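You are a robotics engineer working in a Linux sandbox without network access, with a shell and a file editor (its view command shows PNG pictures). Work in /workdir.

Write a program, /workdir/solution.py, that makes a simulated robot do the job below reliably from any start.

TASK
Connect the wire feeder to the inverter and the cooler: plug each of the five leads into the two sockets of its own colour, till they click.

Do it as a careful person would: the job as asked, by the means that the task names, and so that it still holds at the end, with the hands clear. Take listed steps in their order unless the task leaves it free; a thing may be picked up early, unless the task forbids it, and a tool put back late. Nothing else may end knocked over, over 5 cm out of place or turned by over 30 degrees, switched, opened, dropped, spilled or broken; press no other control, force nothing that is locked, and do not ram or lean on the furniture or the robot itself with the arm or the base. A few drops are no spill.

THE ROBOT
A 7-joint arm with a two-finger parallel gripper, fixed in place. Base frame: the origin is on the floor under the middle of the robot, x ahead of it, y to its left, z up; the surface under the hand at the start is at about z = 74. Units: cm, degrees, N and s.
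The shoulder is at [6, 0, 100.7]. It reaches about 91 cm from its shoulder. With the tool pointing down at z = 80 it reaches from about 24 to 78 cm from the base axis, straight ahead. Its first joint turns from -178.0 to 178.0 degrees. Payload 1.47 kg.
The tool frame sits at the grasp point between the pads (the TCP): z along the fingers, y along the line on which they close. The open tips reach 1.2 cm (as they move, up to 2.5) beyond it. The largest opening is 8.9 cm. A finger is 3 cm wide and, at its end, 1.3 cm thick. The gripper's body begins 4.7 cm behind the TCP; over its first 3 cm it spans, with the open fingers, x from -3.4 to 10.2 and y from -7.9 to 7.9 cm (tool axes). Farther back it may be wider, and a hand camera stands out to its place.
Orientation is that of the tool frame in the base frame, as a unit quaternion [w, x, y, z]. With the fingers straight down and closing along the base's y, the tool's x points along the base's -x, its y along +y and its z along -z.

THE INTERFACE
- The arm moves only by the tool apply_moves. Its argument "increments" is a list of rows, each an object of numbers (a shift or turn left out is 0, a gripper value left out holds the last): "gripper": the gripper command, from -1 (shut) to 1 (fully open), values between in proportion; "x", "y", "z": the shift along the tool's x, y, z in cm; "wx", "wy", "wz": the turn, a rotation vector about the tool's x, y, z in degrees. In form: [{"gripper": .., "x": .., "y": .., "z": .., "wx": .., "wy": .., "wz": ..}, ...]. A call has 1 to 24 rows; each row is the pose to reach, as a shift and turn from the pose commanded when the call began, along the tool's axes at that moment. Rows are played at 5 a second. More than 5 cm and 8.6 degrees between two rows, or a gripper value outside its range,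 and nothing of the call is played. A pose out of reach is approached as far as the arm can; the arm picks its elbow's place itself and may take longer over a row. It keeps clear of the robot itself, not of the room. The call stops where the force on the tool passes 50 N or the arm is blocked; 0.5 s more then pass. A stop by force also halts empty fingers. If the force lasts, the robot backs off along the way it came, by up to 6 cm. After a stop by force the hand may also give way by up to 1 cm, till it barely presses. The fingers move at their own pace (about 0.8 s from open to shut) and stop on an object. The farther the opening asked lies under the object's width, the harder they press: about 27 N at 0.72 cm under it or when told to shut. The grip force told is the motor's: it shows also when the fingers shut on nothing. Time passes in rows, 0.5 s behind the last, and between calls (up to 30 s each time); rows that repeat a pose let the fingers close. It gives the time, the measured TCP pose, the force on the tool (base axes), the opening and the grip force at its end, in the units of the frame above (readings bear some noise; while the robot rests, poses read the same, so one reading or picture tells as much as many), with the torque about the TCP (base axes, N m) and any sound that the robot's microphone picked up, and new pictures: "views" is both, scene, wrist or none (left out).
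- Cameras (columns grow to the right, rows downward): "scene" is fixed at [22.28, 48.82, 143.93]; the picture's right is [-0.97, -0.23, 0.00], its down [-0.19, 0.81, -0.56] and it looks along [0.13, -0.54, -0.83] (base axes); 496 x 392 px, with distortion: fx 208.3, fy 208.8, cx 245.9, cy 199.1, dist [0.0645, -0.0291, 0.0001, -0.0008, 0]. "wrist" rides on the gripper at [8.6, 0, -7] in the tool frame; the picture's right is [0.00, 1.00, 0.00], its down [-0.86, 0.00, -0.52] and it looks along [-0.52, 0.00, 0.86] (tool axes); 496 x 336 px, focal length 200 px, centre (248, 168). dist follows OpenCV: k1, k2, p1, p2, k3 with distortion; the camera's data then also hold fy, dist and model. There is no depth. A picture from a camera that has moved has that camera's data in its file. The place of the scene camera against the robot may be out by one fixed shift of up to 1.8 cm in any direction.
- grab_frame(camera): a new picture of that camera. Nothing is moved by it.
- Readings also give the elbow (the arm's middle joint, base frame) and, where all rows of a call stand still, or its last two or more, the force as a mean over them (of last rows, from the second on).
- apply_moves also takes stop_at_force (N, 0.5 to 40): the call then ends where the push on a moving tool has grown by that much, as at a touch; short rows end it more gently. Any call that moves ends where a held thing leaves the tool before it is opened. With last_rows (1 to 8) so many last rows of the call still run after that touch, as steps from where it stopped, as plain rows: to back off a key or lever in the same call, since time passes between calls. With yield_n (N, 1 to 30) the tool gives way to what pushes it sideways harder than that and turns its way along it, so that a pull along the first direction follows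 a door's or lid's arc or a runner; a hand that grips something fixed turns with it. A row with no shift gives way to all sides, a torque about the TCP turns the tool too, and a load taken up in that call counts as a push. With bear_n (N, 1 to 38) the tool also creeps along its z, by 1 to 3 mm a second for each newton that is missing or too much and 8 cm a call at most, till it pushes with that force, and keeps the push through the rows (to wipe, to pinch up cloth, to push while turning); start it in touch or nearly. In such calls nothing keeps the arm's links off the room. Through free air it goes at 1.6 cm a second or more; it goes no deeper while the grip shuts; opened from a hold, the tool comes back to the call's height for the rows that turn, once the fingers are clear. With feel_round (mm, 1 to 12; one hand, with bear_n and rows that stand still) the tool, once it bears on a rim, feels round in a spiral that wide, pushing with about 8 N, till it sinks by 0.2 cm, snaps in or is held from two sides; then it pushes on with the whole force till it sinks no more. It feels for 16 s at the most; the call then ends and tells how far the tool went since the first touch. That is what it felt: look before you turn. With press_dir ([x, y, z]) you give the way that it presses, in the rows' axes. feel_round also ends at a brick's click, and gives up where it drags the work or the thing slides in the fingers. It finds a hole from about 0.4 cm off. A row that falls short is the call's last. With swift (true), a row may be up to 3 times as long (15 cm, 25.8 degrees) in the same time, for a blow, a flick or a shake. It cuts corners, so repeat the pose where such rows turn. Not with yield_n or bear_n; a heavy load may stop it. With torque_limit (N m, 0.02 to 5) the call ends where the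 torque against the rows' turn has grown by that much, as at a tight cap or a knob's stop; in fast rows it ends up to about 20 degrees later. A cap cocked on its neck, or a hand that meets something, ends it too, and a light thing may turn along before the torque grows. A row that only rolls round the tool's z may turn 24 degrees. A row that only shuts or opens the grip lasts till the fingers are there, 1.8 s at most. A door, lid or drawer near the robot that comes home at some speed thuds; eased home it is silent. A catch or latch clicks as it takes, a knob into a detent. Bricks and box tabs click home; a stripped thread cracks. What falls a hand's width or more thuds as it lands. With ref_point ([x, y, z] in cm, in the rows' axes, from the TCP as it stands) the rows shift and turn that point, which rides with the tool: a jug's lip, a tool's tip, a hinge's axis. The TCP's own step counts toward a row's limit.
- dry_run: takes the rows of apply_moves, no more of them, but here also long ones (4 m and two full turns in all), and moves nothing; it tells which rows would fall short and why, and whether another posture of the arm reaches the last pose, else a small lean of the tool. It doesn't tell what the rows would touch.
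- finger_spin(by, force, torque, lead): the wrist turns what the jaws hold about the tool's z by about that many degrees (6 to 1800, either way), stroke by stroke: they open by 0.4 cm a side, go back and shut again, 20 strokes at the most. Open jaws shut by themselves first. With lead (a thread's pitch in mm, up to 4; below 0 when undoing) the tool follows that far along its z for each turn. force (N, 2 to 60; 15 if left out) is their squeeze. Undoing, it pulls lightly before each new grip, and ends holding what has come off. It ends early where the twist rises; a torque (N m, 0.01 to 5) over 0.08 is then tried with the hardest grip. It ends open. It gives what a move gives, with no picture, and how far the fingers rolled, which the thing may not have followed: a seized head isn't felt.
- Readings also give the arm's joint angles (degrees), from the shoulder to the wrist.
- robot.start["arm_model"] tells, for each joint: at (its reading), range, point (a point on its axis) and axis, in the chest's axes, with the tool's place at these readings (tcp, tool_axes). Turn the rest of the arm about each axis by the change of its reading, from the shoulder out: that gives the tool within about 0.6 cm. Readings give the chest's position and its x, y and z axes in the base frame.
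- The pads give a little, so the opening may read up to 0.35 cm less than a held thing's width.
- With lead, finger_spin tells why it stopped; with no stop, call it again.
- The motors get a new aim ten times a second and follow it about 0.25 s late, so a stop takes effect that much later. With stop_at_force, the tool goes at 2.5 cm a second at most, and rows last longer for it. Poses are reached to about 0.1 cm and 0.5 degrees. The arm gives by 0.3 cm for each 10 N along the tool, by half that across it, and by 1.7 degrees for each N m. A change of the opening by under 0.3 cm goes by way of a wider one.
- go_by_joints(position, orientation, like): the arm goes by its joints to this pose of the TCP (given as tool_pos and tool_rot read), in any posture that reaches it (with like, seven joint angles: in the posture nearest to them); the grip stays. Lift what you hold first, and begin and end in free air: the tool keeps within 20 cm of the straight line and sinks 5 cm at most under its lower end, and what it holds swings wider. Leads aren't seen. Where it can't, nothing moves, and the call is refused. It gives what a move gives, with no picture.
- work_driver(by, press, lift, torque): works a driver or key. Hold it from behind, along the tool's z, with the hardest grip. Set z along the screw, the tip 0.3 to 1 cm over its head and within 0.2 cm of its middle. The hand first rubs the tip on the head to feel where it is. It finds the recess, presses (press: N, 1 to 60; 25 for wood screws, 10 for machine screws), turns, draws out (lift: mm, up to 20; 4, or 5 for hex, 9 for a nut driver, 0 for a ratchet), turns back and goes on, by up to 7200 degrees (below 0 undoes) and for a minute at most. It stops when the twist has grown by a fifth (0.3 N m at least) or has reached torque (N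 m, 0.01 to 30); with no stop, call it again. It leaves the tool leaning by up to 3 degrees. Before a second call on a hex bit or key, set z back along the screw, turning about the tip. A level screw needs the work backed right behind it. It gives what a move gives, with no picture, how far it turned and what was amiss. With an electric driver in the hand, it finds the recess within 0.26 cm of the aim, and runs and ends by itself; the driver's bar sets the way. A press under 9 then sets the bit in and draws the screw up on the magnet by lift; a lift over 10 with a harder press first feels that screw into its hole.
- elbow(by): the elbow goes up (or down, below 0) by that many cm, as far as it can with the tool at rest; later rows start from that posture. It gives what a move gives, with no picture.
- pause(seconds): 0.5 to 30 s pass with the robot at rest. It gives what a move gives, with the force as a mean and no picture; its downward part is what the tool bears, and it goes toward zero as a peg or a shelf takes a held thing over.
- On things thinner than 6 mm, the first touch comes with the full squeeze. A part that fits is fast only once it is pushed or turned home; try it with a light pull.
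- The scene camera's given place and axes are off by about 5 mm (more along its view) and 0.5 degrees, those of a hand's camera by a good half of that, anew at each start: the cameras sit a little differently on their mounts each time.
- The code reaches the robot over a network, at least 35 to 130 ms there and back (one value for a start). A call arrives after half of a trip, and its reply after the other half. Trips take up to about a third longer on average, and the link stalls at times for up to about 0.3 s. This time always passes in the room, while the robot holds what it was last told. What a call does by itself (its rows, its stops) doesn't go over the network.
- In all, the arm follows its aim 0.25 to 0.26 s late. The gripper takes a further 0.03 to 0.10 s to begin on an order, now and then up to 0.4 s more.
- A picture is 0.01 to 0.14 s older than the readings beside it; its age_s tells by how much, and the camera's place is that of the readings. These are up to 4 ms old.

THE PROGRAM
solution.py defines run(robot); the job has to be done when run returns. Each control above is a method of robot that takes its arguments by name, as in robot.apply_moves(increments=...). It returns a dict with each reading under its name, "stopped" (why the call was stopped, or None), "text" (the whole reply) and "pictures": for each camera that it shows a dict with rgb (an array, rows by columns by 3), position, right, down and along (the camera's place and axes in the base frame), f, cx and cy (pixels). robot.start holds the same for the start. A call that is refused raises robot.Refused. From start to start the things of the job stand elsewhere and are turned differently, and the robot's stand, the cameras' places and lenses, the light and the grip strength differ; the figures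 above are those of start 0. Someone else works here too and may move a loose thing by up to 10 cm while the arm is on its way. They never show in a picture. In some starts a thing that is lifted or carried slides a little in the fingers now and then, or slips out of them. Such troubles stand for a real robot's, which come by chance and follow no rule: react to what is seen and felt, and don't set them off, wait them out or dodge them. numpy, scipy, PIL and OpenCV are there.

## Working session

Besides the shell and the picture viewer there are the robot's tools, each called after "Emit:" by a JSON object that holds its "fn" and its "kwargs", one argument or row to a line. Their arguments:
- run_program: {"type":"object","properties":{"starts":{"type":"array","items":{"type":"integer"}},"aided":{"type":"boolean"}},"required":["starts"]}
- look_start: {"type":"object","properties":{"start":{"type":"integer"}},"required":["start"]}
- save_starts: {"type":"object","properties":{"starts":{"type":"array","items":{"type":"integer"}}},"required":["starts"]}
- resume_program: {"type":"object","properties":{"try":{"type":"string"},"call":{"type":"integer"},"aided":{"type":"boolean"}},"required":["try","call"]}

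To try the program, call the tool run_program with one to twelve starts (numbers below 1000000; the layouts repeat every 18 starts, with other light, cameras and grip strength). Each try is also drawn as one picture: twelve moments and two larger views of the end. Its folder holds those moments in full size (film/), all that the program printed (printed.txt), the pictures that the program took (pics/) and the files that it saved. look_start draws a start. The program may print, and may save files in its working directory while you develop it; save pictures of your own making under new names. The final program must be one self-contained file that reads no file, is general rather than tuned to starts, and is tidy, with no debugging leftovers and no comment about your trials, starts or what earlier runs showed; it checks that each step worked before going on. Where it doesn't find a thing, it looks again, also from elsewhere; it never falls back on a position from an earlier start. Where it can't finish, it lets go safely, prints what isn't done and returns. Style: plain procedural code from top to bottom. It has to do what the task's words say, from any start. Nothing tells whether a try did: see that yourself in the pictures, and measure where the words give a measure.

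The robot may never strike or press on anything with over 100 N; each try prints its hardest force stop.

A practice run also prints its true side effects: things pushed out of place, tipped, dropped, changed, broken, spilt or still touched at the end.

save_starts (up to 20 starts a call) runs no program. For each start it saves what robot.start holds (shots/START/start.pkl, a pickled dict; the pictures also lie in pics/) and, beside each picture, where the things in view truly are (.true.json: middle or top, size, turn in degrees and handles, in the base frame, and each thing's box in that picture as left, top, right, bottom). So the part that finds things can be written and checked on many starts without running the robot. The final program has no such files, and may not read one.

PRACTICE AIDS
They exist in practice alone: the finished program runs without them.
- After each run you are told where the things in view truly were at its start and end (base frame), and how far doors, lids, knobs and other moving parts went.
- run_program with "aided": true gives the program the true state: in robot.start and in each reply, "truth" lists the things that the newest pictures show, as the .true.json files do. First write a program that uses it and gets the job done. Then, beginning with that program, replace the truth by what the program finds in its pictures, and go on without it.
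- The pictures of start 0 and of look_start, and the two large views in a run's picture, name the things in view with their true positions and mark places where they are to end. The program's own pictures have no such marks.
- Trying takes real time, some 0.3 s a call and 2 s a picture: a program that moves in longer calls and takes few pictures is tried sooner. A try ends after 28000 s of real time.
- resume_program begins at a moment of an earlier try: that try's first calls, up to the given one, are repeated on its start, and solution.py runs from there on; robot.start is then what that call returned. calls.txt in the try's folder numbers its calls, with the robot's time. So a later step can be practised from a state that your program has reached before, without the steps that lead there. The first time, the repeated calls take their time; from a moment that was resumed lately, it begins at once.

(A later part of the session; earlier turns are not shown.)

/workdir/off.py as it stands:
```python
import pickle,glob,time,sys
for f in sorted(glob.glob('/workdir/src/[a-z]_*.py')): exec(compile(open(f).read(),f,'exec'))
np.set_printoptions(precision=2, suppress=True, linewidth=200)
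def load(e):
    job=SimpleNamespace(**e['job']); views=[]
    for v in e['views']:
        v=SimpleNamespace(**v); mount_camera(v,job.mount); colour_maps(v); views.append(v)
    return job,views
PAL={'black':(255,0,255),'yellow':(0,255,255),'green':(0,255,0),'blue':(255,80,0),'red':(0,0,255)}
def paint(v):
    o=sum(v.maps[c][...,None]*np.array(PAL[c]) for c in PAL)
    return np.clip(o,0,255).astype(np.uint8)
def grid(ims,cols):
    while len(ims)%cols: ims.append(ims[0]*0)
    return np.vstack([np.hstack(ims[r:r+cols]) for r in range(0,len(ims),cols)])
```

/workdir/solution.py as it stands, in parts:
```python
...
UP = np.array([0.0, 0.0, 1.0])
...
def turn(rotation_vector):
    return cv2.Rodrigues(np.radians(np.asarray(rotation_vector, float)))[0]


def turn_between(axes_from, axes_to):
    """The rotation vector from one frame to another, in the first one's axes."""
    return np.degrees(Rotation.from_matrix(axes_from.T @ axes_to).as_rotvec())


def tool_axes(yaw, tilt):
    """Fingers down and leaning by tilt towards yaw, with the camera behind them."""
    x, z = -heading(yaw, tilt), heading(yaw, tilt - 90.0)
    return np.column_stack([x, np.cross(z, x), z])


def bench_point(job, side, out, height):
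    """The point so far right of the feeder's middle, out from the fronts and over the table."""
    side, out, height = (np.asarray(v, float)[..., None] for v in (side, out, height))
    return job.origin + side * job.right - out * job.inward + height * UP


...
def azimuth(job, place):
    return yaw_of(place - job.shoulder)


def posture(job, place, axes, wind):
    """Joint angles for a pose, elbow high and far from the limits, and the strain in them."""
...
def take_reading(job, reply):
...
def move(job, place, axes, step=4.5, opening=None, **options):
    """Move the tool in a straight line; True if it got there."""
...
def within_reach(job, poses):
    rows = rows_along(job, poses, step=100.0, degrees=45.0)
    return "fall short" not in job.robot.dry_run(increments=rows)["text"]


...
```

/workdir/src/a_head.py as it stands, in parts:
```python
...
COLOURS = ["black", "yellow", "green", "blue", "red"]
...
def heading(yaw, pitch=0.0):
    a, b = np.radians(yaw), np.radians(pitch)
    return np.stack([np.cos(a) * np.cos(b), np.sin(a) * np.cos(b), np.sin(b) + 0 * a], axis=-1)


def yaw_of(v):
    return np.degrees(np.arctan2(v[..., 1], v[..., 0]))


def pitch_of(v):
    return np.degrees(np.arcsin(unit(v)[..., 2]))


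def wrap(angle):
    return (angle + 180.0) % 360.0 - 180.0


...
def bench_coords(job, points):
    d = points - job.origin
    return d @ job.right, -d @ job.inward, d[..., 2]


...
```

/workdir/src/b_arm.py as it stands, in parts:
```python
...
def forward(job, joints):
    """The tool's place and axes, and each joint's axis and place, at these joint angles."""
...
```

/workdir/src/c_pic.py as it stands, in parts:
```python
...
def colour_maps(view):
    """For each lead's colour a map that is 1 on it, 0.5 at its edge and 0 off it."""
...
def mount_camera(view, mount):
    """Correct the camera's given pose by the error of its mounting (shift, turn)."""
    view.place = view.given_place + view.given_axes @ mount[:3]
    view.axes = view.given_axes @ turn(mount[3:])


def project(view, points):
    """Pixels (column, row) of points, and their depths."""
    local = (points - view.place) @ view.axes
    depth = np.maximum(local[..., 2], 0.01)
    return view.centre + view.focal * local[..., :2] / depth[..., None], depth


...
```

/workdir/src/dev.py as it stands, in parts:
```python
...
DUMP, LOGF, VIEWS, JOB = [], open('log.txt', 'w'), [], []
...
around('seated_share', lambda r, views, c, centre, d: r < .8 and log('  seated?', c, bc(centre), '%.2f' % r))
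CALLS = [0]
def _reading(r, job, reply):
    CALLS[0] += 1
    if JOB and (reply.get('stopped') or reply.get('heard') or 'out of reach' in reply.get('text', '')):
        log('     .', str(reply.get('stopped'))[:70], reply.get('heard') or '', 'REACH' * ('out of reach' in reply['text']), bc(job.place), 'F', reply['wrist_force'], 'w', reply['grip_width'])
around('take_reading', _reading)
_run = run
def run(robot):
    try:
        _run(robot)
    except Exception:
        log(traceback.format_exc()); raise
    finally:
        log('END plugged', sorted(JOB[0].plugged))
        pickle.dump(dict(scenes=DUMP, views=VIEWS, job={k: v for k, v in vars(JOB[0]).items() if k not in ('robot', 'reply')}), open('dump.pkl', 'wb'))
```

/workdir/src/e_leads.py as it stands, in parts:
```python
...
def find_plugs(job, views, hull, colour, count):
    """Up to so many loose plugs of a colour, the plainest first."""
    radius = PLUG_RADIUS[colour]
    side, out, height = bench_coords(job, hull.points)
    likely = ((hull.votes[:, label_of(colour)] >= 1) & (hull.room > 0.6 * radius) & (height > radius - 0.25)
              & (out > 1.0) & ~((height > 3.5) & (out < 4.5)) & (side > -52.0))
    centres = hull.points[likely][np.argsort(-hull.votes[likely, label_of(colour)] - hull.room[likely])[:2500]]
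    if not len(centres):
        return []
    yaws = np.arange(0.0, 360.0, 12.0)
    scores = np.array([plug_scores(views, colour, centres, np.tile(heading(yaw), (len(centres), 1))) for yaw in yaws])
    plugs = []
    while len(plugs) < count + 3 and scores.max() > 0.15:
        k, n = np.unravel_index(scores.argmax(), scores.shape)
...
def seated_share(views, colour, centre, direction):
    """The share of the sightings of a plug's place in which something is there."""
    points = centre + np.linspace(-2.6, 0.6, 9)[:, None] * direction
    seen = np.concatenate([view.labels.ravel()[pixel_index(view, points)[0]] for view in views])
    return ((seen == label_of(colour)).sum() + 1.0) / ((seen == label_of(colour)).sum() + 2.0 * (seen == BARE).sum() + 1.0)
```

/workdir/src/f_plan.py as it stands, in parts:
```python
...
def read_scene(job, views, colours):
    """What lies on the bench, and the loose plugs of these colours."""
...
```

Emit:
{"fn": "run_program", "kwargs": {
  "starts": [2,7,11,17],
  "aided": true
}}

```text
start 2: the program ran to its end; ended at 365 s after 225 calls; force stops 0; side effects: none; picture: runs/009_start2/film.png
truly, at the start (base frame, cm): yellow control lead middle [33.8, -0.4, 74.5]; yellow plug middle [45.8, 0.6, 74.9], turned -100.0 degrees; yellow plug middle [44.8, -5.3, 74.9], turned -100.0 degrees; black power lead middle [43.4, -12.7, 74.6]; black plug middle [52.8, -5.0, 75.1], turned -65.0 degrees; black plug middle [55.1, -10.6, 75.1], turned -64.0 degrees; red water hose middle [34.7, -16.6, 74.8]; red plug middle [46.2, -18.6, 75.0], turned -114.0 degrees; red plug middle [44.9, -22.5, 74.9], turned -106.0 degrees; green gas hose middle [41.3, -26.5, 74.5]; green plug middle [53.3, -27.8, 74.8],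 turned -110.0 degrees; green plug middle [51.1, -33.4, 74.8], turned -111.0 degrees; blue water hose middle [40.9, -44.1, 74.5]; blue plug middle [52.7, -41.9, 74.8], turned -94.0 degrees; blue plug middle [52.3, -47.9, 74.8], turned -94.0 degrees; brass tip holder middle [35.6, 28.0, 76.5], turned -90.0 degrees
truly, at the end (base frame, cm): yellow control lead middle [46.4, -3.5, 77.3]; yellow plug middle [56.9, 6.5, 79.0], turned -90.0 degrees; yellow plug middle [56.8, -13.5, 79.0], turned -91.0 degrees; black power lead middle [39.4, -7.3, 74.6]; black plug middle [50.7, -5.0, 75.1], turned -93.0 degrees; black plug middle [51.3, -9.1, 75.1], turned -86.0 degrees; red water hose middle [34.7, -13.8, 74.5]; red plug middle [46.3, -12.7, 74.8], turned -96.0 degrees; red plug middle [46.3, -14.7, 74.9], turned -83.0 degrees; green gas hose middle [42.2, -2.7, 76.5]; green plug middle [56.8, 1.0, 79.0], turned -90.0 degrees; green plug middle [43.7, -17.8, 75.2], turned -161.0 degrees; blue water hose middle [43.2, -26.5, 76.0]; blue plug middle [56.8, -24.5, 79.0], turned -90.0 degrees; blue plug middle [48.7, -38.8, 74.9], turned -139.0 degrees
The green plug has come out of its socket.
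The black plug: the lead is held back on the way.
Not plugged in: black, green, black, green, red, blue, red.

start 7: the program ran to its end; ended at 426 s after 229 calls; force stops 0; side effects: none; picture: runs/009_start7/film.png
truly, at the start (base frame, cm): yellow control lead middle [19.1, 37.5, 74.5]; yellow plug middle [27.0, 46.5, 74.9], turned -56.0 degrees; yellow plug middle [30.4, 41.6, 74.9], turned -56.0 degrees; black power lead middle [30.3, 35.0, 74.6]; black plug middle [40.8, 40.7, 75.1], turned -76.0 degrees; black plug middle [42.3, 34.9, 75.1], turned -76.0 degrees; red water hose middle [45.3, 18.2, 74.7]; red plug middle [51.0, 28.9, 74.8], turned -43.0 degrees; red plug middle [55.7, 24.1, 74.9], turned -45.0 degrees; green gas hose middle [46.9, 14.2, 74.7]; green plug middle [58.6, 16.2, 74.9], turned -95.0 degrees; green plug middle [58.5, 11.0, 74.8], turned -92.0 degrees; blue water hose middle [67.5, -2.4, 74.5]; blue plug middle [72.1, 8.7, 74.8], turned -37.0 degrees; blue plug middle [76.9, 5.1, 74.8], turned -37.0 degrees
truly, at the end (base frame, cm): yellow control lead middle [19.1, 37.5, 74.5]; yellow plug middle [27.0, 46.5, 74.9], turned -56.0 degrees; yellow plug middle [30.4, 41.6, 74.9], turned -56.0 degrees; black power lead middle [30.3, 35.0, 74.6]; black plug middle [40.8, 40.7, 75.1], turned -76.0 degrees; black plug middle [42.3, 34.9, 75.1], turned -76.0 degrees; red water hose middle [46.4, 10.3, 74.7]; red plug middle [47.8, 22.0, 74.9], turned -11.0 degrees; red plug middle [49.4, 21.2, 75.4], turned -9.0 degrees; green gas hose middle [39.1, 28.3, 76.8]; green plug middle [43.0, 44.4, 79.0], turned -44.0 degrees; green plug middle [51.5, 15.7, 74.9], turned -127.0 degrees; blue water hose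 middle [50.2, 17.3, 76.3]; blue plug middle [61.0, 26.5, 79.0], turned -47.0 degrees; blue plug middle [59.4, 7.1, 75.1], turned -121.0 degrees
The blue plug has come out of its socket.
The green plug has come out of its socket.
The blue plug: the lead is held back on the way.
The blue plug: the lead is held back on the way.
Not plugged in: black, yellow, green, black, yellow, green, blue, red, blue, red.

start 11: the program ran to its end; ended at 332 s after 190 calls; force stops 0; side effects: none; picture: runs/009_start11/film.png
truly, at the start (base frame, cm): yellow control lead middle [12.9, 41.7, 74.5]; yellow plug middle [19.5, 51.8, 74.9], turned -48.0 degrees; yellow plug middle [23.5, 47.4, 74.9], turned -47.0 degrees; black power lead middle [31.3, 35.0, 74.6]; black plug middle [38.3, 44.6, 75.1], turned -50.0 degrees; black plug middle [42.1, 40.0, 75.1], turned -50.0 degrees; red water hose middle [34.7, 17.5, 74.5]; red plug middle [39.8, 28.3, 74.8], turned -40.0 degrees; red plug middle [44.4, 24.5, 74.8], turned -40.0 degrees; green gas hose middle [52.0, 13.9, 74.5]; green plug middle [56.4, 25.0, 74.8], turned -36.0 degrees; green plug middle [61.3, 21.5, 74.8], turned -36.0 degrees; blue water hose middle [59.4, 5.4, 74.5]; blue plug middle [64.2, 16.4, 74.8], turned -38.0 degrees; blue plug middle [68.9, 12.7, 74.8], turned -38.0 degrees
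truly, at the end (base frame, cm): yellow control lead middle [12.9, 41.7, 74.5]; yellow plug middle [19.5, 51.8, 74.9], turned -48.0 degrees; yellow plug middle [23.5, 47.4, 74.9], turned -48.0 degrees; black power lead middle [27.8, 44.7, 77.9]; black plug middle [28.2, 59.2, 79.0], turned -43.0 degrees; black plug middle [42.3, 45.2, 79.0], turned -46.0 degrees; red water hose middle [34.7, 17.5, 74.5]; red plug middle [39.8, 28.3, 74.8], turned -40.0 degrees; red plug middle [44.4, 24.5, 74.8], turned -40.0 degrees; green gas hose middle [52.0, 13.9, 74.5]; green plug middle [56.4, 25.0, 74.8], turned -36.0 degrees; green plug middle [61.3, 21.5, 74.8], turned -37.0 degrees; blue water hose middle [47.0, 21.0, 76.2]; blue plug middle [54.0, 33.5, 79.0], turned -45.0 degrees; blue plug middle [60.2, 14.9, 75.0], turned -98.0 degrees; brass tip holder middle [1.8, 55.6, 76.5], turned -45.0 degrees
The blue plug has come out of its socket.
The black plug has come out of its socket.
The black plug: the plug isn't there at a closer look.
The black plug: the plug isn't there at a closer look.
Not plugged in: black, yellow, green, yellow, green, blue, red, blue, red.

start 17: the program ran to its end; ended at 364 s after 225 calls; force stops 0; side effects: none; picture: runs/009_start17/film.png
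truly, at the start (base frame, cm): yellow control lead middle [33.2, 26.3, 74.5]; yellow plug middle [44.8, 23.2, 74.9], turned -120.0 degrees; yellow plug middle [41.8, 18.0, 74.9], turned -119.0 degrees; black power lead middle [32.1, 6.5, 74.9]; black plug middle [41.6, 12.2, 75.4], turned 130.0 degrees; black plug middle [43.3, 8.7, 75.2], turned 93.0 degrees; red water hose middle [37.2, -2.5, 74.5]; red plug middle [49.3, -2.3, 74.8], turned -104.0 degrees; red plug middle [47.8, -8.0, 74.8], turned -103.0 degrees; green gas hose middle [41.0, -15.8, 74.5]; green plug middle [53.0, -16.0, 74.8], turned -105.0 degrees; green plug middle [51.5, -21.8, 74.8], turned -105.0 degrees; blue water hose middle [29.8, -37.1, 74.5]; blue plug middle [39.7, -30.4, 74.8], turned -70.0 degrees; blue plug middle [41.7, -36.0, 74.8], turned -70.0 degrees
truly, at the end (base frame, cm): yellow control lead middle [33.2, 26.3, 74.5]; yellow plug middle [44.8, 23.2, 74.9], turned -120.0 degrees; yellow plug middle [41.8, 18.0, 74.9], turned -119.0 degrees; black power lead middle [32.1, 6.5, 74.9]; black plug middle [41.6, 12.2, 75.4], turned 130.0 degrees; black plug middle [43.3, 8.7, 75.2], turned 93.0 degrees; red water hose middle [44.8, -17.8, 75.9]; red plug middle [56.8, -19.9, 79.0], turned -93.0 degrees; red plug middle [53.0, -25.7, 74.9], turned -118.0 degrees; green gas hose middle [43.4, 1.9, 76.3]; green plug middle [56.8, 10.9, 79.0], turned -88.0 degrees; green plug middle [43.0, -16.0, 77.0], turned -175.0 degrees; blue water hose middle [46.0, -22.4, 76.9]; blue plug middle [56.8, -14.6, 78.9], turned -89.0 degrees; blue plug middle [56.8, -30.2, 79.0], turned -91.0 degrees
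The green plug has come out of its socket.
The blue plug has come out of its socket.
The blue plug has come out of its socket.
The red plug has come out of its socket.
The red plug: the lead is held back on the way.
Not plugged in: black, yellow, green, black, yellow, green, blue, red, blue, red.
```

```bash
cd /workdir; cut -c1-170 runs/009_start2/log.txt; grep -h "pushed\|held\|stopped\|  \. " runs/009_start{7,17}/log.txt | cut -c1-190
```

```text
   0.0   rewind 1
  30.5   rewind 1
  54.5 scene 0 call 31 pics [10, 11, 12, 13] plugged []
  54.5 == work yellow [-13.7  13.9   0.9] y-10 p0 s0.96 f0.90 n14 -> socket 4
  73.3 scene 1 call 37 pics [10, 11, 12, 13, 14, 15, 16] plugged []
  73.3     yellow [-19.6  12.9   0.9] y-9 p-1 s0.97 f0.90 n14 err [-0.   0.   0.   0.6  0.6]
  73.3     yellow [-13.7  13.9   0.9] y-10 p0 s0.95 f0.89 n14 err [-0.1 -0.   0.1  0.1  0.2]
  73.3   plug_in cost 1.6 wind 1 open 2.9 body 1 roll 0.0 at [-14.1  16.2   3. ]
  85.2   took 1.85 firm True lean 21 short 0.05
 108.4      . stopped in row 5: it sank and bears again, or is held from two sides;  snap  [-5.4  3.8  7.1] F [-1.2, 0.2, 0.0] w 1.85
 108.4   pushed True tip err [-0.01, 1.31, -0.34]
 123.8 scene 2 call 61 pics [18, 19, 20, 21] plugged [4]
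 123.8 == work yellow [-19.1  10.7   1. ] y49 p-2 s0.92 f0.91 n14 -> socket 1
 137.8 scene 3 call 67 pics [18, 19, 20, 21, 22, 23, 24] plugged [4]
 137.8     yellow [-19.1  10.7   0.9] y48 p-1 s0.95 f0.89 n14 err [-0.1  0.   0.1 -0.6  1.2]
 137.8   plug_in cost 0.3 wind 1 open 2.9 body 1 roll 0.0 at [-18.2  11.5   3. ]
 150.1   took 1.82 firm True lean 21 short 0.05
 164.6      . stopped in row 5: it sank and bears again, or is held from two sides;  snap  [-25.5   2.9   7.1] F [-1.8, -0.1, 1.2] w 1.82
 164.6   pushed True tip err [0.03, 1.25, -0.25]
 179.3 scene 4 call 91 pics [26, 27, 28, 29] plugged [1, 4]
 179.3 == work green [8.7 5.5 0.8] y-20 p0 s0.94 f0.89 n14 -> socket 2
 195.7 scene 5 call 97 pics [26, 27, 28, 29, 30, 31, 32] plugged [1, 4]
 195.7     green [14.3  7.7  0.8] y-21 p-0 s0.93 f0.91 n14 err [-0.2  0.1  0.1  0.3  0. ]
 195.7     green [8.7 5.6 0.8] y-20 p0 s0.92 f0.90 n14 err [-0.2  0.   0.1  0.1  0. ]
 195.7   plug_in cost 0.0 wind 1 open 2.8 body 1 roll 0.0 at [8.2 6.8 3. ]
 208.4   took 1.65 firm True lean 21 short 0.04
 232.5      . stopped in row 5: it sank and bears again, or is held from two sides;  snap  [-20.    3.1   7.2] F [-1.3, -1.0, 0.5] w 1.67
 232.5   pushed True tip err [0.02, 1.16, -0.35]
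 245.7   seated? green [-20.    1.9   5. ] 0.43
 245.7 scene 6 call 121 pics [34, 35, 36, 37] plugged [1, 4]
 245.7     MISSING green
 245.7 == work black [-13.9   6.    1.1] y26 p0 s0.86 f0.74 n14 -> socket 0
 261.9 scene 7 call 127 pics [34, 35, 36, 37, 38, 39, 40] plugged [1, 4]
 261.9     black [-13.9   6.    1.1] y26 p0 s0.88 f0.75 n14 err [-0.2  0.   0.   0.5  0. ]
 261.9     black [-50.7   9.    1.4] y94 p10 s0.58 f0.28 n14 err [36.4  0.3  0.4 69.4  9.6] BAD
 261.9   plug_in cost 1.0 wind 1 open 3.3 body 1 roll 0.0 at [-13.4   7.1   3. ]
 279.5   took 2.24 firm True lean 21 short 0.02
 287.8      . None  REACH [-24.5   7.7   9.8] F [0.6, -1.3, -2.0] w 2.24
 287.8   spot [-13.9   9.2   3. ]
 302.6 !! TROUBLE the lead is held back on the way
 314.0 scene 8 call 151 pics [42, 43, 44, 45] plugged [1, 4]
 314.0     MISSING green
 314.0 == work blue [22.9  6.1  0.8] y-4 p0 s0.90 f0.91 n14 -> socket 6
 330.0 scene 9 call 157 pics [42, 43, 44, 45, 46, 47, 48] plugged [1, 4]
 330.0     blue [28.8  6.5  0.8] y-4 p0 s0.90 f0.91 n14 err [-0.2  0.   0.1  0.2  0. ]
 330.0     blue [22.9  6.1  0.8] y-4 p0 s0.84 f0.91 n14 err [-0.1  0.   0.1  0.4  0. ]
 330.0   plug_in cost 0.0 wind 1 open 2.8 body 1 roll 0.0 at [22.8  7.4  3. ]
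 342.7   took 1.69 firm True lean 21 short -0.06
 361.3      . stopped in row 5: it sank and bears again, or is held from two sides;  snap  [5.5 3.  7.1] F [-0.6, 0.8, -1.3] w 1.64
 361.3   pushed True tip err [0.01, 1.23, -0.31]
 365.4 END plugged [1, 4, 6]
 100.5      . stopped in row 5: it sank and bears again, or is held from two sides;  snap  [5.5 3.2 7.2] F [-0.8, -1.1, -1.8] w 1.66
 100.5   pushed True tip err [-0.03, 1.08, -0.12]
 175.1      . stopped in row 5: it sank and bears again, or is held from two sides;  snap  [-20.1   4.4   6.9] F [-1.0, -1.5, -1.0] w 1.64
 175.1   pushed True tip err [-0.01, 1.3, -0.41]
 253.3      . stopped in row 2: the force on the tool changed by as much as was aske   [5.1 7.5 7.9] F [-2.5, -1.3, 0.7] w 1.73
 265.9      . stopped in row 4: the force on the tool changed by as much as was aske   [ 3.6 22.2  3.5] F [-0.3, -1.6, 1.6] w 1.73
 270.0 !! TROUBLE the lead is held back on the way
 341.6      . stopped in row 2: the force on the tool changed by as much as was aske   [4.9 7.9 8.1] F [-1.1, 0.1, 0.2] w 1.72
 358.1 !! TROUBLE the lead is held back on the way
 421.5      . stopped in row 4: the force on the tool changed by as much as was aske   [ 6.3 26.4  3.2] F [0.9, -0.1, 2.6] w 0.42
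 105.2      . stopped in row 5: it sank and bears again, or is held from two sides;  snap  [-20.1   3.5   7.3] F [-1.7, -0.5, 1.0] w 1.64
 105.2   pushed True tip err [-0.03, 1.06, -0.16]
 174.0      . stopped in row 5: it sank and bears again, or is held from two sides;  snap  [5.5 3.1 7.3] F [-1.0, 0.3, 0.6] w 1.64
 174.0   pushed True tip err [0.0, 1.16, -0.18]
 239.4      . stopped in row 5: it sank and bears again, or is held from two sides;  snap  [21.2  3.6  7. ] F [-1.3, 0.9, 0.2] w 1.71
 239.4   pushed True tip err [0.06, 1.06, -0.27]
 299.7      . stopped in row 5: it sank and bears again, or is held from two sides;  snap  [11.   3.1  7.3] F [-1.8, 0.3, 0.0] w 1.64
 299.7   pushed True tip err [-0.01, 1.18, -0.06]
 350.6      . stopped in row 2: the force on the tool changed by as much as was aske   [11.1  6.9  8.2] F [0.0, -0.5, 1.4] w 1.74
 363.5 !! TROUBLE the lead is held back on the way
```

View /workdir/runs/009_start2/film.png

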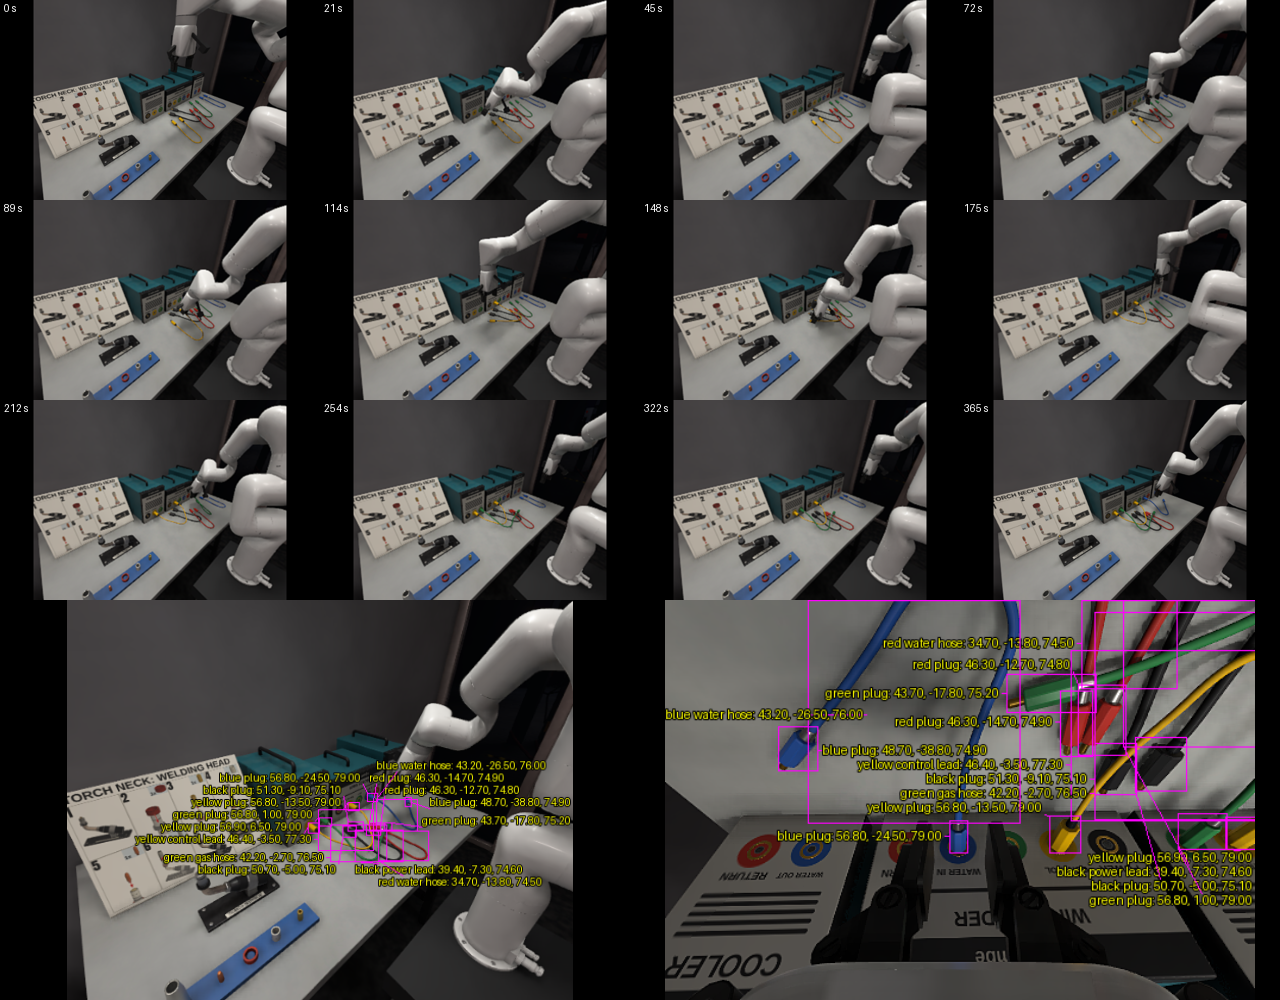

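```bash
cd /workdir && python - <<'EOF'
s=open('/workdir/src/e_leads.py').read()
s=s.replace("np.linspace(-2.6, 0.6, 9)","np.linspace(-1.3, 1.1, 9)").replace("& (side > -52.0))","& (side > -42.0))")
open('/workdir/src/e_leads.py','w').write(s)
s=open('/workdir/src/dev.py').read()
s=s.replace("'w', reply['grip_width'])\naround('take_reading'","'w', reply['grip_width'], *([np.round(reply['joint angles']).astype(int).tolist()] if 'out of reach' in reply['text'] else []))\naround('take_reading'")
s=s.replace("    if JOB and (reply.get('stopped')","    TRACK.append((reply['clock'], reply['tool_pos'], reply['joint angles'], reply['wrist_force'], reply['grip_width']))\n    if JOB and not (reply.get('heard') == 'snap' and 'sank' in str(reply.get('stopped'))) and (reply.get('stopped')")
s=s.replace("CALLS = [0]","CALLS, TRACK = [0], []").replace("dict(scenes=DUMP,","dict(track=TRACK, scenes=DUMP,")
open('/workdir/src/dev.py','w').write(s)
EOF
cat >> off.py <<'EOF'
LP=np.array([(40,40,40),(255,0,255),(0,255,255),(0,255,0),(255,80,0),(0,0,255),(150,150,150)],np.uint8)
_D={}
def dump(run):
    if run not in _D: _D.clear(); _D[run]=pickle.load(open(glob.glob(f'/workdir/runs/{run}/dump.pkl')[0],'rb'))
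    return _D[run]
def get_view(run,n,job):
    v=SimpleNamespace(**dump(run)['views'][n]); v.rgb=cv2.imdecode(v.png,1); mount_camera(v,job.mount); colour_maps(v); return v
def get_scene(run,k):
    e=dump(run)['scenes'][k]; job=SimpleNamespace(**e['job'])
    views=[get_view(run,n,job) for n in e['views']]
    T=list({(t['name'],tuple(t['centre'])):t for v in views for t in (v.truth or []) if 'plug' in t['name']}.values())
    return job,views,e['colours'],T
def bright(v): return np.ascontiguousarray(np.clip(v.image**0.8*200,0,255).astype(np.uint8)[...,::-1])
def top(job,sc,K=12):
    im=np.full((34*K,84*K,3),30,np.uint8)
    def px(p):
        s,o,h=bench_coords(job,np.asarray(p)); return np.stack([(s+46)*K,o*K],-1).astype(np.int32)
    h=sc.matter[:,2]-job.origin[2]
    for i in np.argsort(h):
        p=px(sc.matter[i]); cv2.rectangle(im,tuple(p-2),tuple(p+2),tuple(int(x*(0.35+0.65*min(h[i]/5,1))) for x in LP[sc.labels[i]]),-1)
    for ps in sc.plugs.values():
        for p in ps:
            cv2.arrowedLine(im,tuple(px(p.centre-1.9*p.direction)),tuple(px(p.centre+3*p.direction)),(255,255,255),2); cv2.polylines(im,[px(p.cable)],False,(255,255,255),1)
    return im
def mark(job,v,sc):
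    im=bright(v)
    for ps in sc.plugs.values():
        for p in ps:
            q=project(v,np.array([p.centre-1.9*p.direction,p.centre+3*p.direction]))[0].astype(int)
            cv2.arrowedLine(im,tuple(q[0]),tuple(q[1]),(255,255,255),1,tipLength=.2)
    return im
EOF
cat > vs.py <<'EOF'
# vs.py run scene [view indices]
from off import *
job,views,colours,T=get_scene(sys.argv[1],int(sys.argv[2]))
sc=read_scene(job,views,COLOURS)
for c,ps in sc.plugs.items():
    for p in ps: print(c,np.array(bench_coords(job,p.centre)),'y%.0f p%.0f s%.2f f%.2f'%(wrap(yaw_of(p.direction)-job.yaw),pitch_of(p.direction),p.score,p.fit))
idx=[int(a) for a in sys.argv[3:]] or [1,2]
ims=grid([mark(job,views[i],sc) for i in idx],2)
t=top(job,sc)[:,:992]
cv2.imwrite('tmp/a.png',np.vstack([t,ims]))
EOF
python vs.py 009_start2 7 1 2 4 5
```

```text
black [-13.94   6.04   1.1 ] y26 p0 s0.88 f0.75
black [-8.31  3.81  1.1 ] y26 p0 s0.80 f0.67
green [ 2.77 15.92  1.16] y-75 p-10 s0.93 f0.85
blue [28.84  6.47  0.84] y-4 p-0 s0.92 f0.91
blue [22.85  6.07  0.84] y-4 p0 s0.87 f0.92
red [-0.98 12.3   0.95] y-22 p-3 s0.79 f0.63
red [ 0.84 13.14  0.84] y-10 p-0 s0.82 f0.52
```

View /workdir/tmp/a.png

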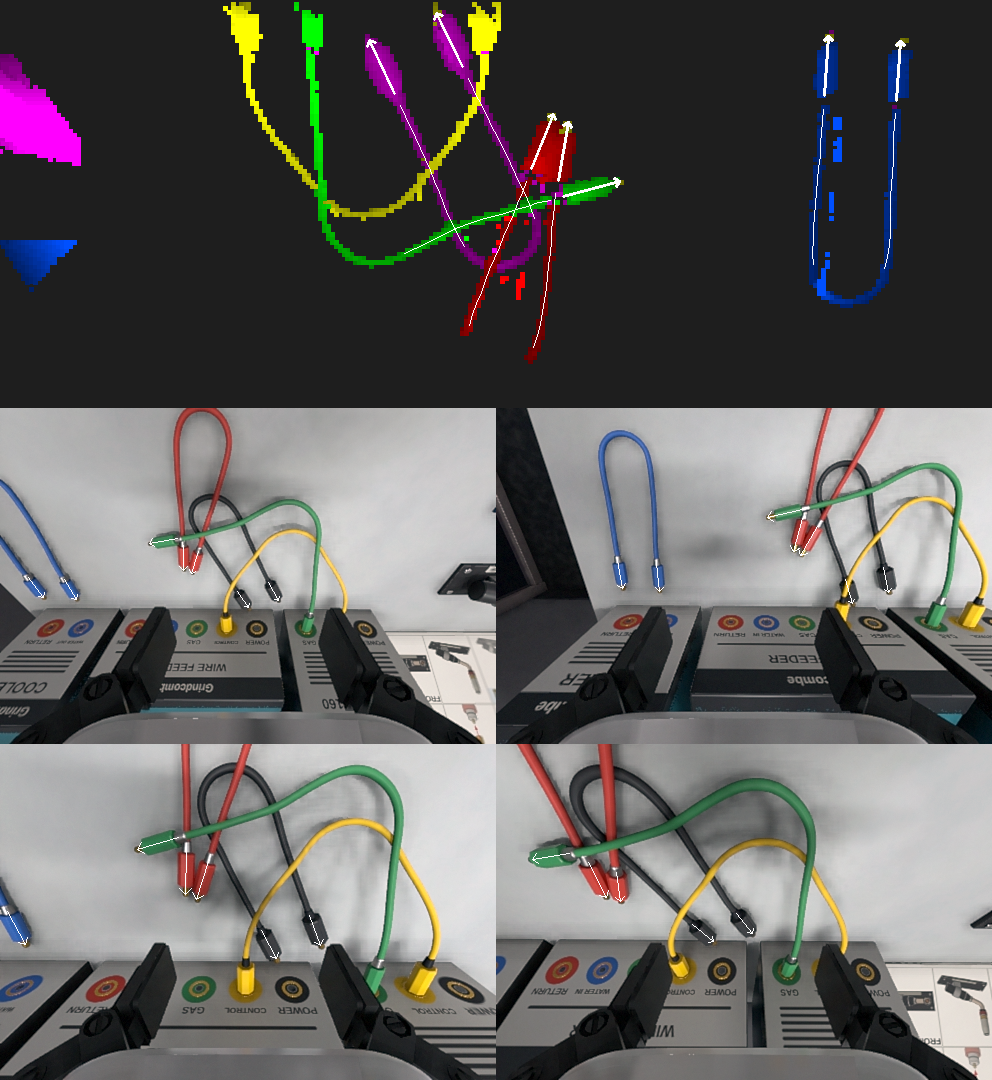

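```bash
cd /workdir && python - <<'EOF'
from off import *
job,views,colours,T=get_scene('009_start2',7)
for k,v in job.arm.items(): print(k,np.array(v))
print(job.shoulder, job.origin)
EOF
sed -n 138,160p runs/009_start2/calls.txt | cut -c1-200
```

```text
at [  89.27  -47.83  -45.64  110.6   -33.17  104.33 -134.37]
range [[-175.  175.]
 [-116.  118.]
 [-175.  175.]
 [  -3.  181.]
 [-175.  175.]
 [ -95.  178.]
 [-175.  175.]]
point [[  6.     0.     0.  ]
 [  6.     0.     0.  ]
 [  5.72 -21.71  19.67]
 [  9.51 -19.3   22.39]
 [ 34.63   0.27  37.2 ]
 [ 34.63   0.27  37.2 ]
 [ 39.96   5.7   27.51]]
axis [[ 0.    0.    1.  ]
 [-1.    0.01  0.  ]
 [-0.01 -0.74  0.67]
 [-0.69  0.49  0.53]
 [ 0.68  0.69  0.25]
 [-0.71  0.7   0.  ]
 [ 0.    0.   -1.  ]]
slides [False False False False False False False]
tcp [39.97  5.72 12.53]
tool_axes [[-1.  0. -0.]
 [ 0.  1.  0.]
 [ 0.  0. -1.]]
[  6.    -0.01 100.71] [ 58.65 -19.02  74.01]
138 208.4 s apply_moves
139 211.8 s apply_moves
140 225.0 s apply_moves
141 226.9 s apply_moves
142 227.9 s apply_moves
143 232.5 s apply_moves
144 233.4 s apply_moves
145 234.4 s apply_moves
146 235.5 s apply_moves
147 236.4 s apply_moves
148 236.5 s dry_run
149 237.8 s apply_moves
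150 238.6 s apply_moves
151 238.7 s dry_run
152 240.0 s apply_moves
153 240.8 s apply_moves
154 240.9 s dry_run
155 242.5 s apply_moves
156 243.2 s apply_moves
157 243.4 s dry_run
158 244.9 s apply_moves
159 245.7 s apply_moves
160 254.4 s dry_run
```

```bash
cd /workdir && sed -n 166,196p runs/009_start2/calls.txt | tr '\n' ';'; cat > ex6.py <<'EOF'
import pickle
np.set_printoptions(precision=1, suppress=True, linewidth=200)
def run(robot):
    e = pickle.load(open('/workdir/runs/009_start2/dump.pkl','rb'))['scenes'][7]
    job = SimpleNamespace(robot=robot, **e['job'])
    take_reading(job, robot.start)
    def say(t): print(t, np.array(bench_coords(job, job.place)), 'yaw %.0f az %.0f' % (wrap(yaw_of(job.axes[:,1])-90), azimuth(job, job.place)), np.round(job.reply['joint angles']).astype(int), np.array(job.reply['elbow']), 'out of reach' in job.reply['text'], posture(job, job.place, job.axes, 1)[0].round())
    say('start')
    p0, a0 = job.place + 5*UP, job.axes
    move(job, p0, a0); say('up')
    p1, a1 = bench_point(job, -31, 7, 10), tool_axes(job.yaw, 21)
    print(within_reach(job, [(p1, a1)]))
    for part in np.linspace(0, 1, 7)[1:]:
        move(job, p0 + part*(p1-p0), a0 @ turn(part*turn_between(a0, a1)), step=2.0, stop_at_force=6); say('go')
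    print(job.reply['text'])
    for by in (-4, -4, 4, 4):
        take_reading(job, robot.elbow(by=by)); say('elbow %d' % by)
    move(job, p1, a1); say('again')
EOF
cat src/[a-g]_*.py ex6.py > solution.py
```

```text
166 259.8 s dry_run;167 261.1 s apply_moves;168 261.9 s apply_moves;169 268.5 s dry_run;170 270.2 s apply_moves;171 270.3 s dry_run;172 271.1 s apply_moves;173 271.8 s apply_moves;174 273.4 s apply_moves;175 277.4 s apply_moves;176 278.6 s apply_moves;177 279.5 s apply_moves;178 282.8 s apply_moves;179 287.8 s apply_moves;180 290.2 s apply_moves;181 295.0 s apply_moves;182 298.3 s apply_moves;183 299.2 s apply_moves;184 300.2 s apply_moves;185 301.7 s apply_moves;186 302.6 s apply_moves;187 302.7 s dry_run;188 304.2 s apply_moves;189 304.9 s apply_moves;190 305.1 s dry_run;191 307.2 s apply_moves;192 307.9 s apply_moves;193 308.0 s dry_run;194 309.8 s apply_moves;195 311.3 s apply_moves;196 311.5 s dry_run;
```

Emit:
{"fn": "resume_program", "kwargs": {
  "try": "runs/009_start2",
  "call": 177
}}

```text
start 2: the program ran to its end; ended at 308 s after 13 calls; force stops 0; side effects: none; picture: runs/010_start2/film.png
truly, at the start (base frame, cm): yellow control lead middle [33.8, -0.4, 74.5]; yellow plug middle [45.8, 0.6, 74.9], turned -100.0 degrees; yellow plug middle [44.8, -5.3, 74.9], turned -100.0 degrees; black power lead middle [43.4, -12.7, 74.6]; black plug middle [52.8, -5.0, 75.1], turned -65.0 degrees; black plug middle [55.1, -10.6, 75.1], turned -64.0 degrees; red water hose middle [34.7, -16.6, 74.8]; red plug middle [46.2, -18.6, 75.0], turned -114.0 degrees; red plug middle [44.9, -22.5, 74.9], turned -106.0 degrees; green gas hose middle [41.3, -26.5, 74.5]; green plug middle [53.3, -27.8, 74.8], turned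 -110.0 degrees; green plug middle [51.1, -33.4, 74.8], turned -111.0 degrees; blue water hose middle [40.9, -44.1, 74.5]; blue plug middle [52.7, -41.9, 74.8], turned -94.0 degrees; blue plug middle [52.3, -47.9, 74.8], turned -94.0 degrees; brass tip holder middle [35.6, 28.0, 76.5], turned -90.0 degrees
truly, at the end (base frame, cm): yellow control lead middle [44.7, -8.7, 75.8]; yellow plug middle [54.1, 1.5, 75.0], turned -60.0 degrees; yellow plug middle [56.8, -13.5, 79.0], turned -90.0 degrees; black power lead middle [43.3, -12.5, 74.6]; black plug middle [52.1, -3.8, 75.1], turned -61.0 degrees; black plug middle [55.1, -10.6, 75.1], turned -64.0 degrees; red water hose middle [34.8, -16.2, 74.8]; red plug middle [46.3, -18.4, 74.9], turned -112.0 degrees; red plug middle [45.5, -20.3, 74.8], turned -99.0 degrees; green gas hose middle [40.9, -8.4, 75.1]; green plug middle [54.2, -0.8, 74.9], turned -73.0 degrees; green plug middle [45.8, -22.8, 75.9], turned -148.0 degrees; blue water hose middle [40.9, -44.1, 74.5]; blue plug middle [52.7, -41.9, 74.8], turned -94.0 degrees; blue plug middle [52.3, -47.9, 74.8], turned -94.0 degrees; brass tip holder middle [35.6, 28.0, 76.5], turned -90.0 degrees
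start [-13.7   9.5   4.3] yaw 26 az -7 [-51  12  46 148  50   6  97] [ 14.9  -5.3 128.8] False [-27.  10.  22. 146.  62.  10.  88.]
up [-13.7   9.5   9.4] yaw 26 az -7 [-51  -1  44 148  48  18 103] [ 10.9  -0.2 129.8] False [-16.  -1.   9. 148.  47.  18. 104.]
True
go [-16.7   9.1   9.3] yaw 22 az -3 [-48  -1  47 149  47  14 112] [ 11.   -0.1 130.2] False [ -9.  -1.   8. 150.  46.  13. 113.]
go [-19.5   8.7   9.5] yaw 17 az 1 [-46  -1  49 150  37  10 131] [ 10.8   0.8 130.3] False [ 10.  -1.  -7. 151.  34.  10. 133.]
go [-22.4   8.2   9.6] yaw 13 az 4 [-45   0  51 151  23   7 151] [ 11.1   0.9 130. ] False [ 27.  -0. -21. 151.  23.   7. 151.]
go [-25.1   7.8   9.8] yaw 9 az 8 [-84 -15  98 146  51  16 140] [ 10.3   8.8 128.6] False [ 94.  10. -81. 148.  38.  12. 150.]
go [-28.2   7.4   9.9] yaw 4 az 12 [-82 -21 100 144  54  18 149] [  9.4  12.1 127.3] False [ 97.  19. -79. 144.  50.  16. 152.]
go [-30.9   6.9  10. ] yaw 0 az 15 [-80 -28 101 141  54  22 158] [  8.7  15.1 126.3] False [101.  31. -80. 140.  58.  24. 155.]
clock: 302.9
tool_pos: [51.72, 11.93, 84.04]
tool_rot: [0.183, -0.002, 0.983, -0.001]
wrist_force: [-0.8, 0.8, 0.6]
torque: [-0.02, -0.01, 0.02]
grip_width: 0.0
grasp_force: 17.1
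joint angles: [-80.1, -27.7, 101.4, 140.6, 54.1, 21.7, 158.2]
elbow: [8.66, 15.07, 126.27]
joints allow a turn about the tool's z of: [30.0, -360.0]
chest position: [-0.0, -0.01, 100.71]
chest axes: [[1.0, 0.0, 0.0], [0.0, 1.0, 0.0], [0.0, 0.0, 1.0]]
elbow -4 [-31.    6.9  10. ] yaw 0 az 15 [-77 -41  97 139  69  32 149] [  6.7  20.2 122.4] False [101.  31. -80. 140.  58.  24. 155.]
elbow -4 [-30.9   6.9  10. ] yaw 0 az 15 [-76 -50  94 138  77  41 146] [  5.8  23.4 119.3] False [101.  31. -80. 140.  58.  24. 155.]
elbow 4 [-30.9   6.9  10. ] yaw -0 az 15 [-78 -38  98 139  67  30 151] [  7.1  19.7 123.3] False [101.  31. -80. 140.  59.  25. 155.]
elbow 4 [-30.9   6.9  10. ] yaw -0 az 15 [-81 -24 103 141  48  19 162] [  9.1  14.  126.8] False [101.  31. -80. 140.  59.  25. 156.]
again [-31.1   7.1  10. ] yaw -0 az 15 [-81 -24 102 142  48  19 163] [  9.   13.9 127. ] False [101.  31. -80. 140.  59.  25. 156.]
```

```bash
cd /workdir && python - <<'EOF'
from off import *
job,views,colours,T=get_scene('009_start2',7)
for dist in (52,65):
  for lat in (-29,-15,0,15,30,45,52):
    line=[]
    for wind in (1,-1):
      for roll in (-18,0,18):
        axes=turn(roll*heading(0))@tool_axes(0,21); p=np.array([6+dist-3,-lat,81.])
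        j,s=posture(job,p,axes,wind); el=forward(job,j)[3][3]-job.shoulder
        line.append('%4.0f/%3.0f'%(s,el@heading(azimuth(job,p)+90)))
      line.append('|')
    print(dist,'%4d'%lat,'twist %4.0f'%-azimuth(job,p),' '.join(line))
EOF
```

```text
52  -29 twist  -31  inf/ 26   20/ 24    6/ 10 |    0/  4    0/  1    0/ -3 |
52  -15 twist  -17   13/ 26    6/ 16    0/  5 |    0/  2    0/ -1    0/ -9 |
52    0 twist   -0    3/ 18    0/  5    0/  2 |    0/ -2    0/ -5    3/-18 |
52   15 twist   17    0/  9    0/  1    0/ -2 |    0/ -5    6/-16   13/-26 |
52   30 twist   31    0/  3    0/ -2    0/ -4 |    7/-11   21/-24  inf/-26 |
52   45 twist   43    0/  0    0/ -2    0/ -5 |  inf/-19  inf/-21  inf/-18 |
52   52 twist   47    0/ -0    0/ -2    0/ -5 |  inf/-18  inf/-17  inf/-10 |
65  -29 twist  -25  inf/ 19  inf/ 19   11/ 12 |    0/  4    0/  1    0/ -5 |
65  -15 twist  -14   14/ 23    8/ 16    0/  5 |    0/  1    0/ -2    1/-11 |
65    0 twist   -0    6/ 18    2/  8    0/  2 |    0/ -2    2/ -8    6/-18 |
65   15 twist   14    1/ 11    0/  2    0/ -2 |    0/ -5    8/-16   14/-23 |
65   30 twist   26    0/  5    0/ -1    0/ -4 |   12/-12  inf/-19  inf/-19 |
65   45 twist   36    0/  1    0/ -2  inf/ -5 |  inf/-13  inf/-11  inf/ -4 |
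65   52 twist   40    0/  0  inf/ -2  inf/ -5 |  inf/ -8  inf/ -4  inf/ -5 |
```

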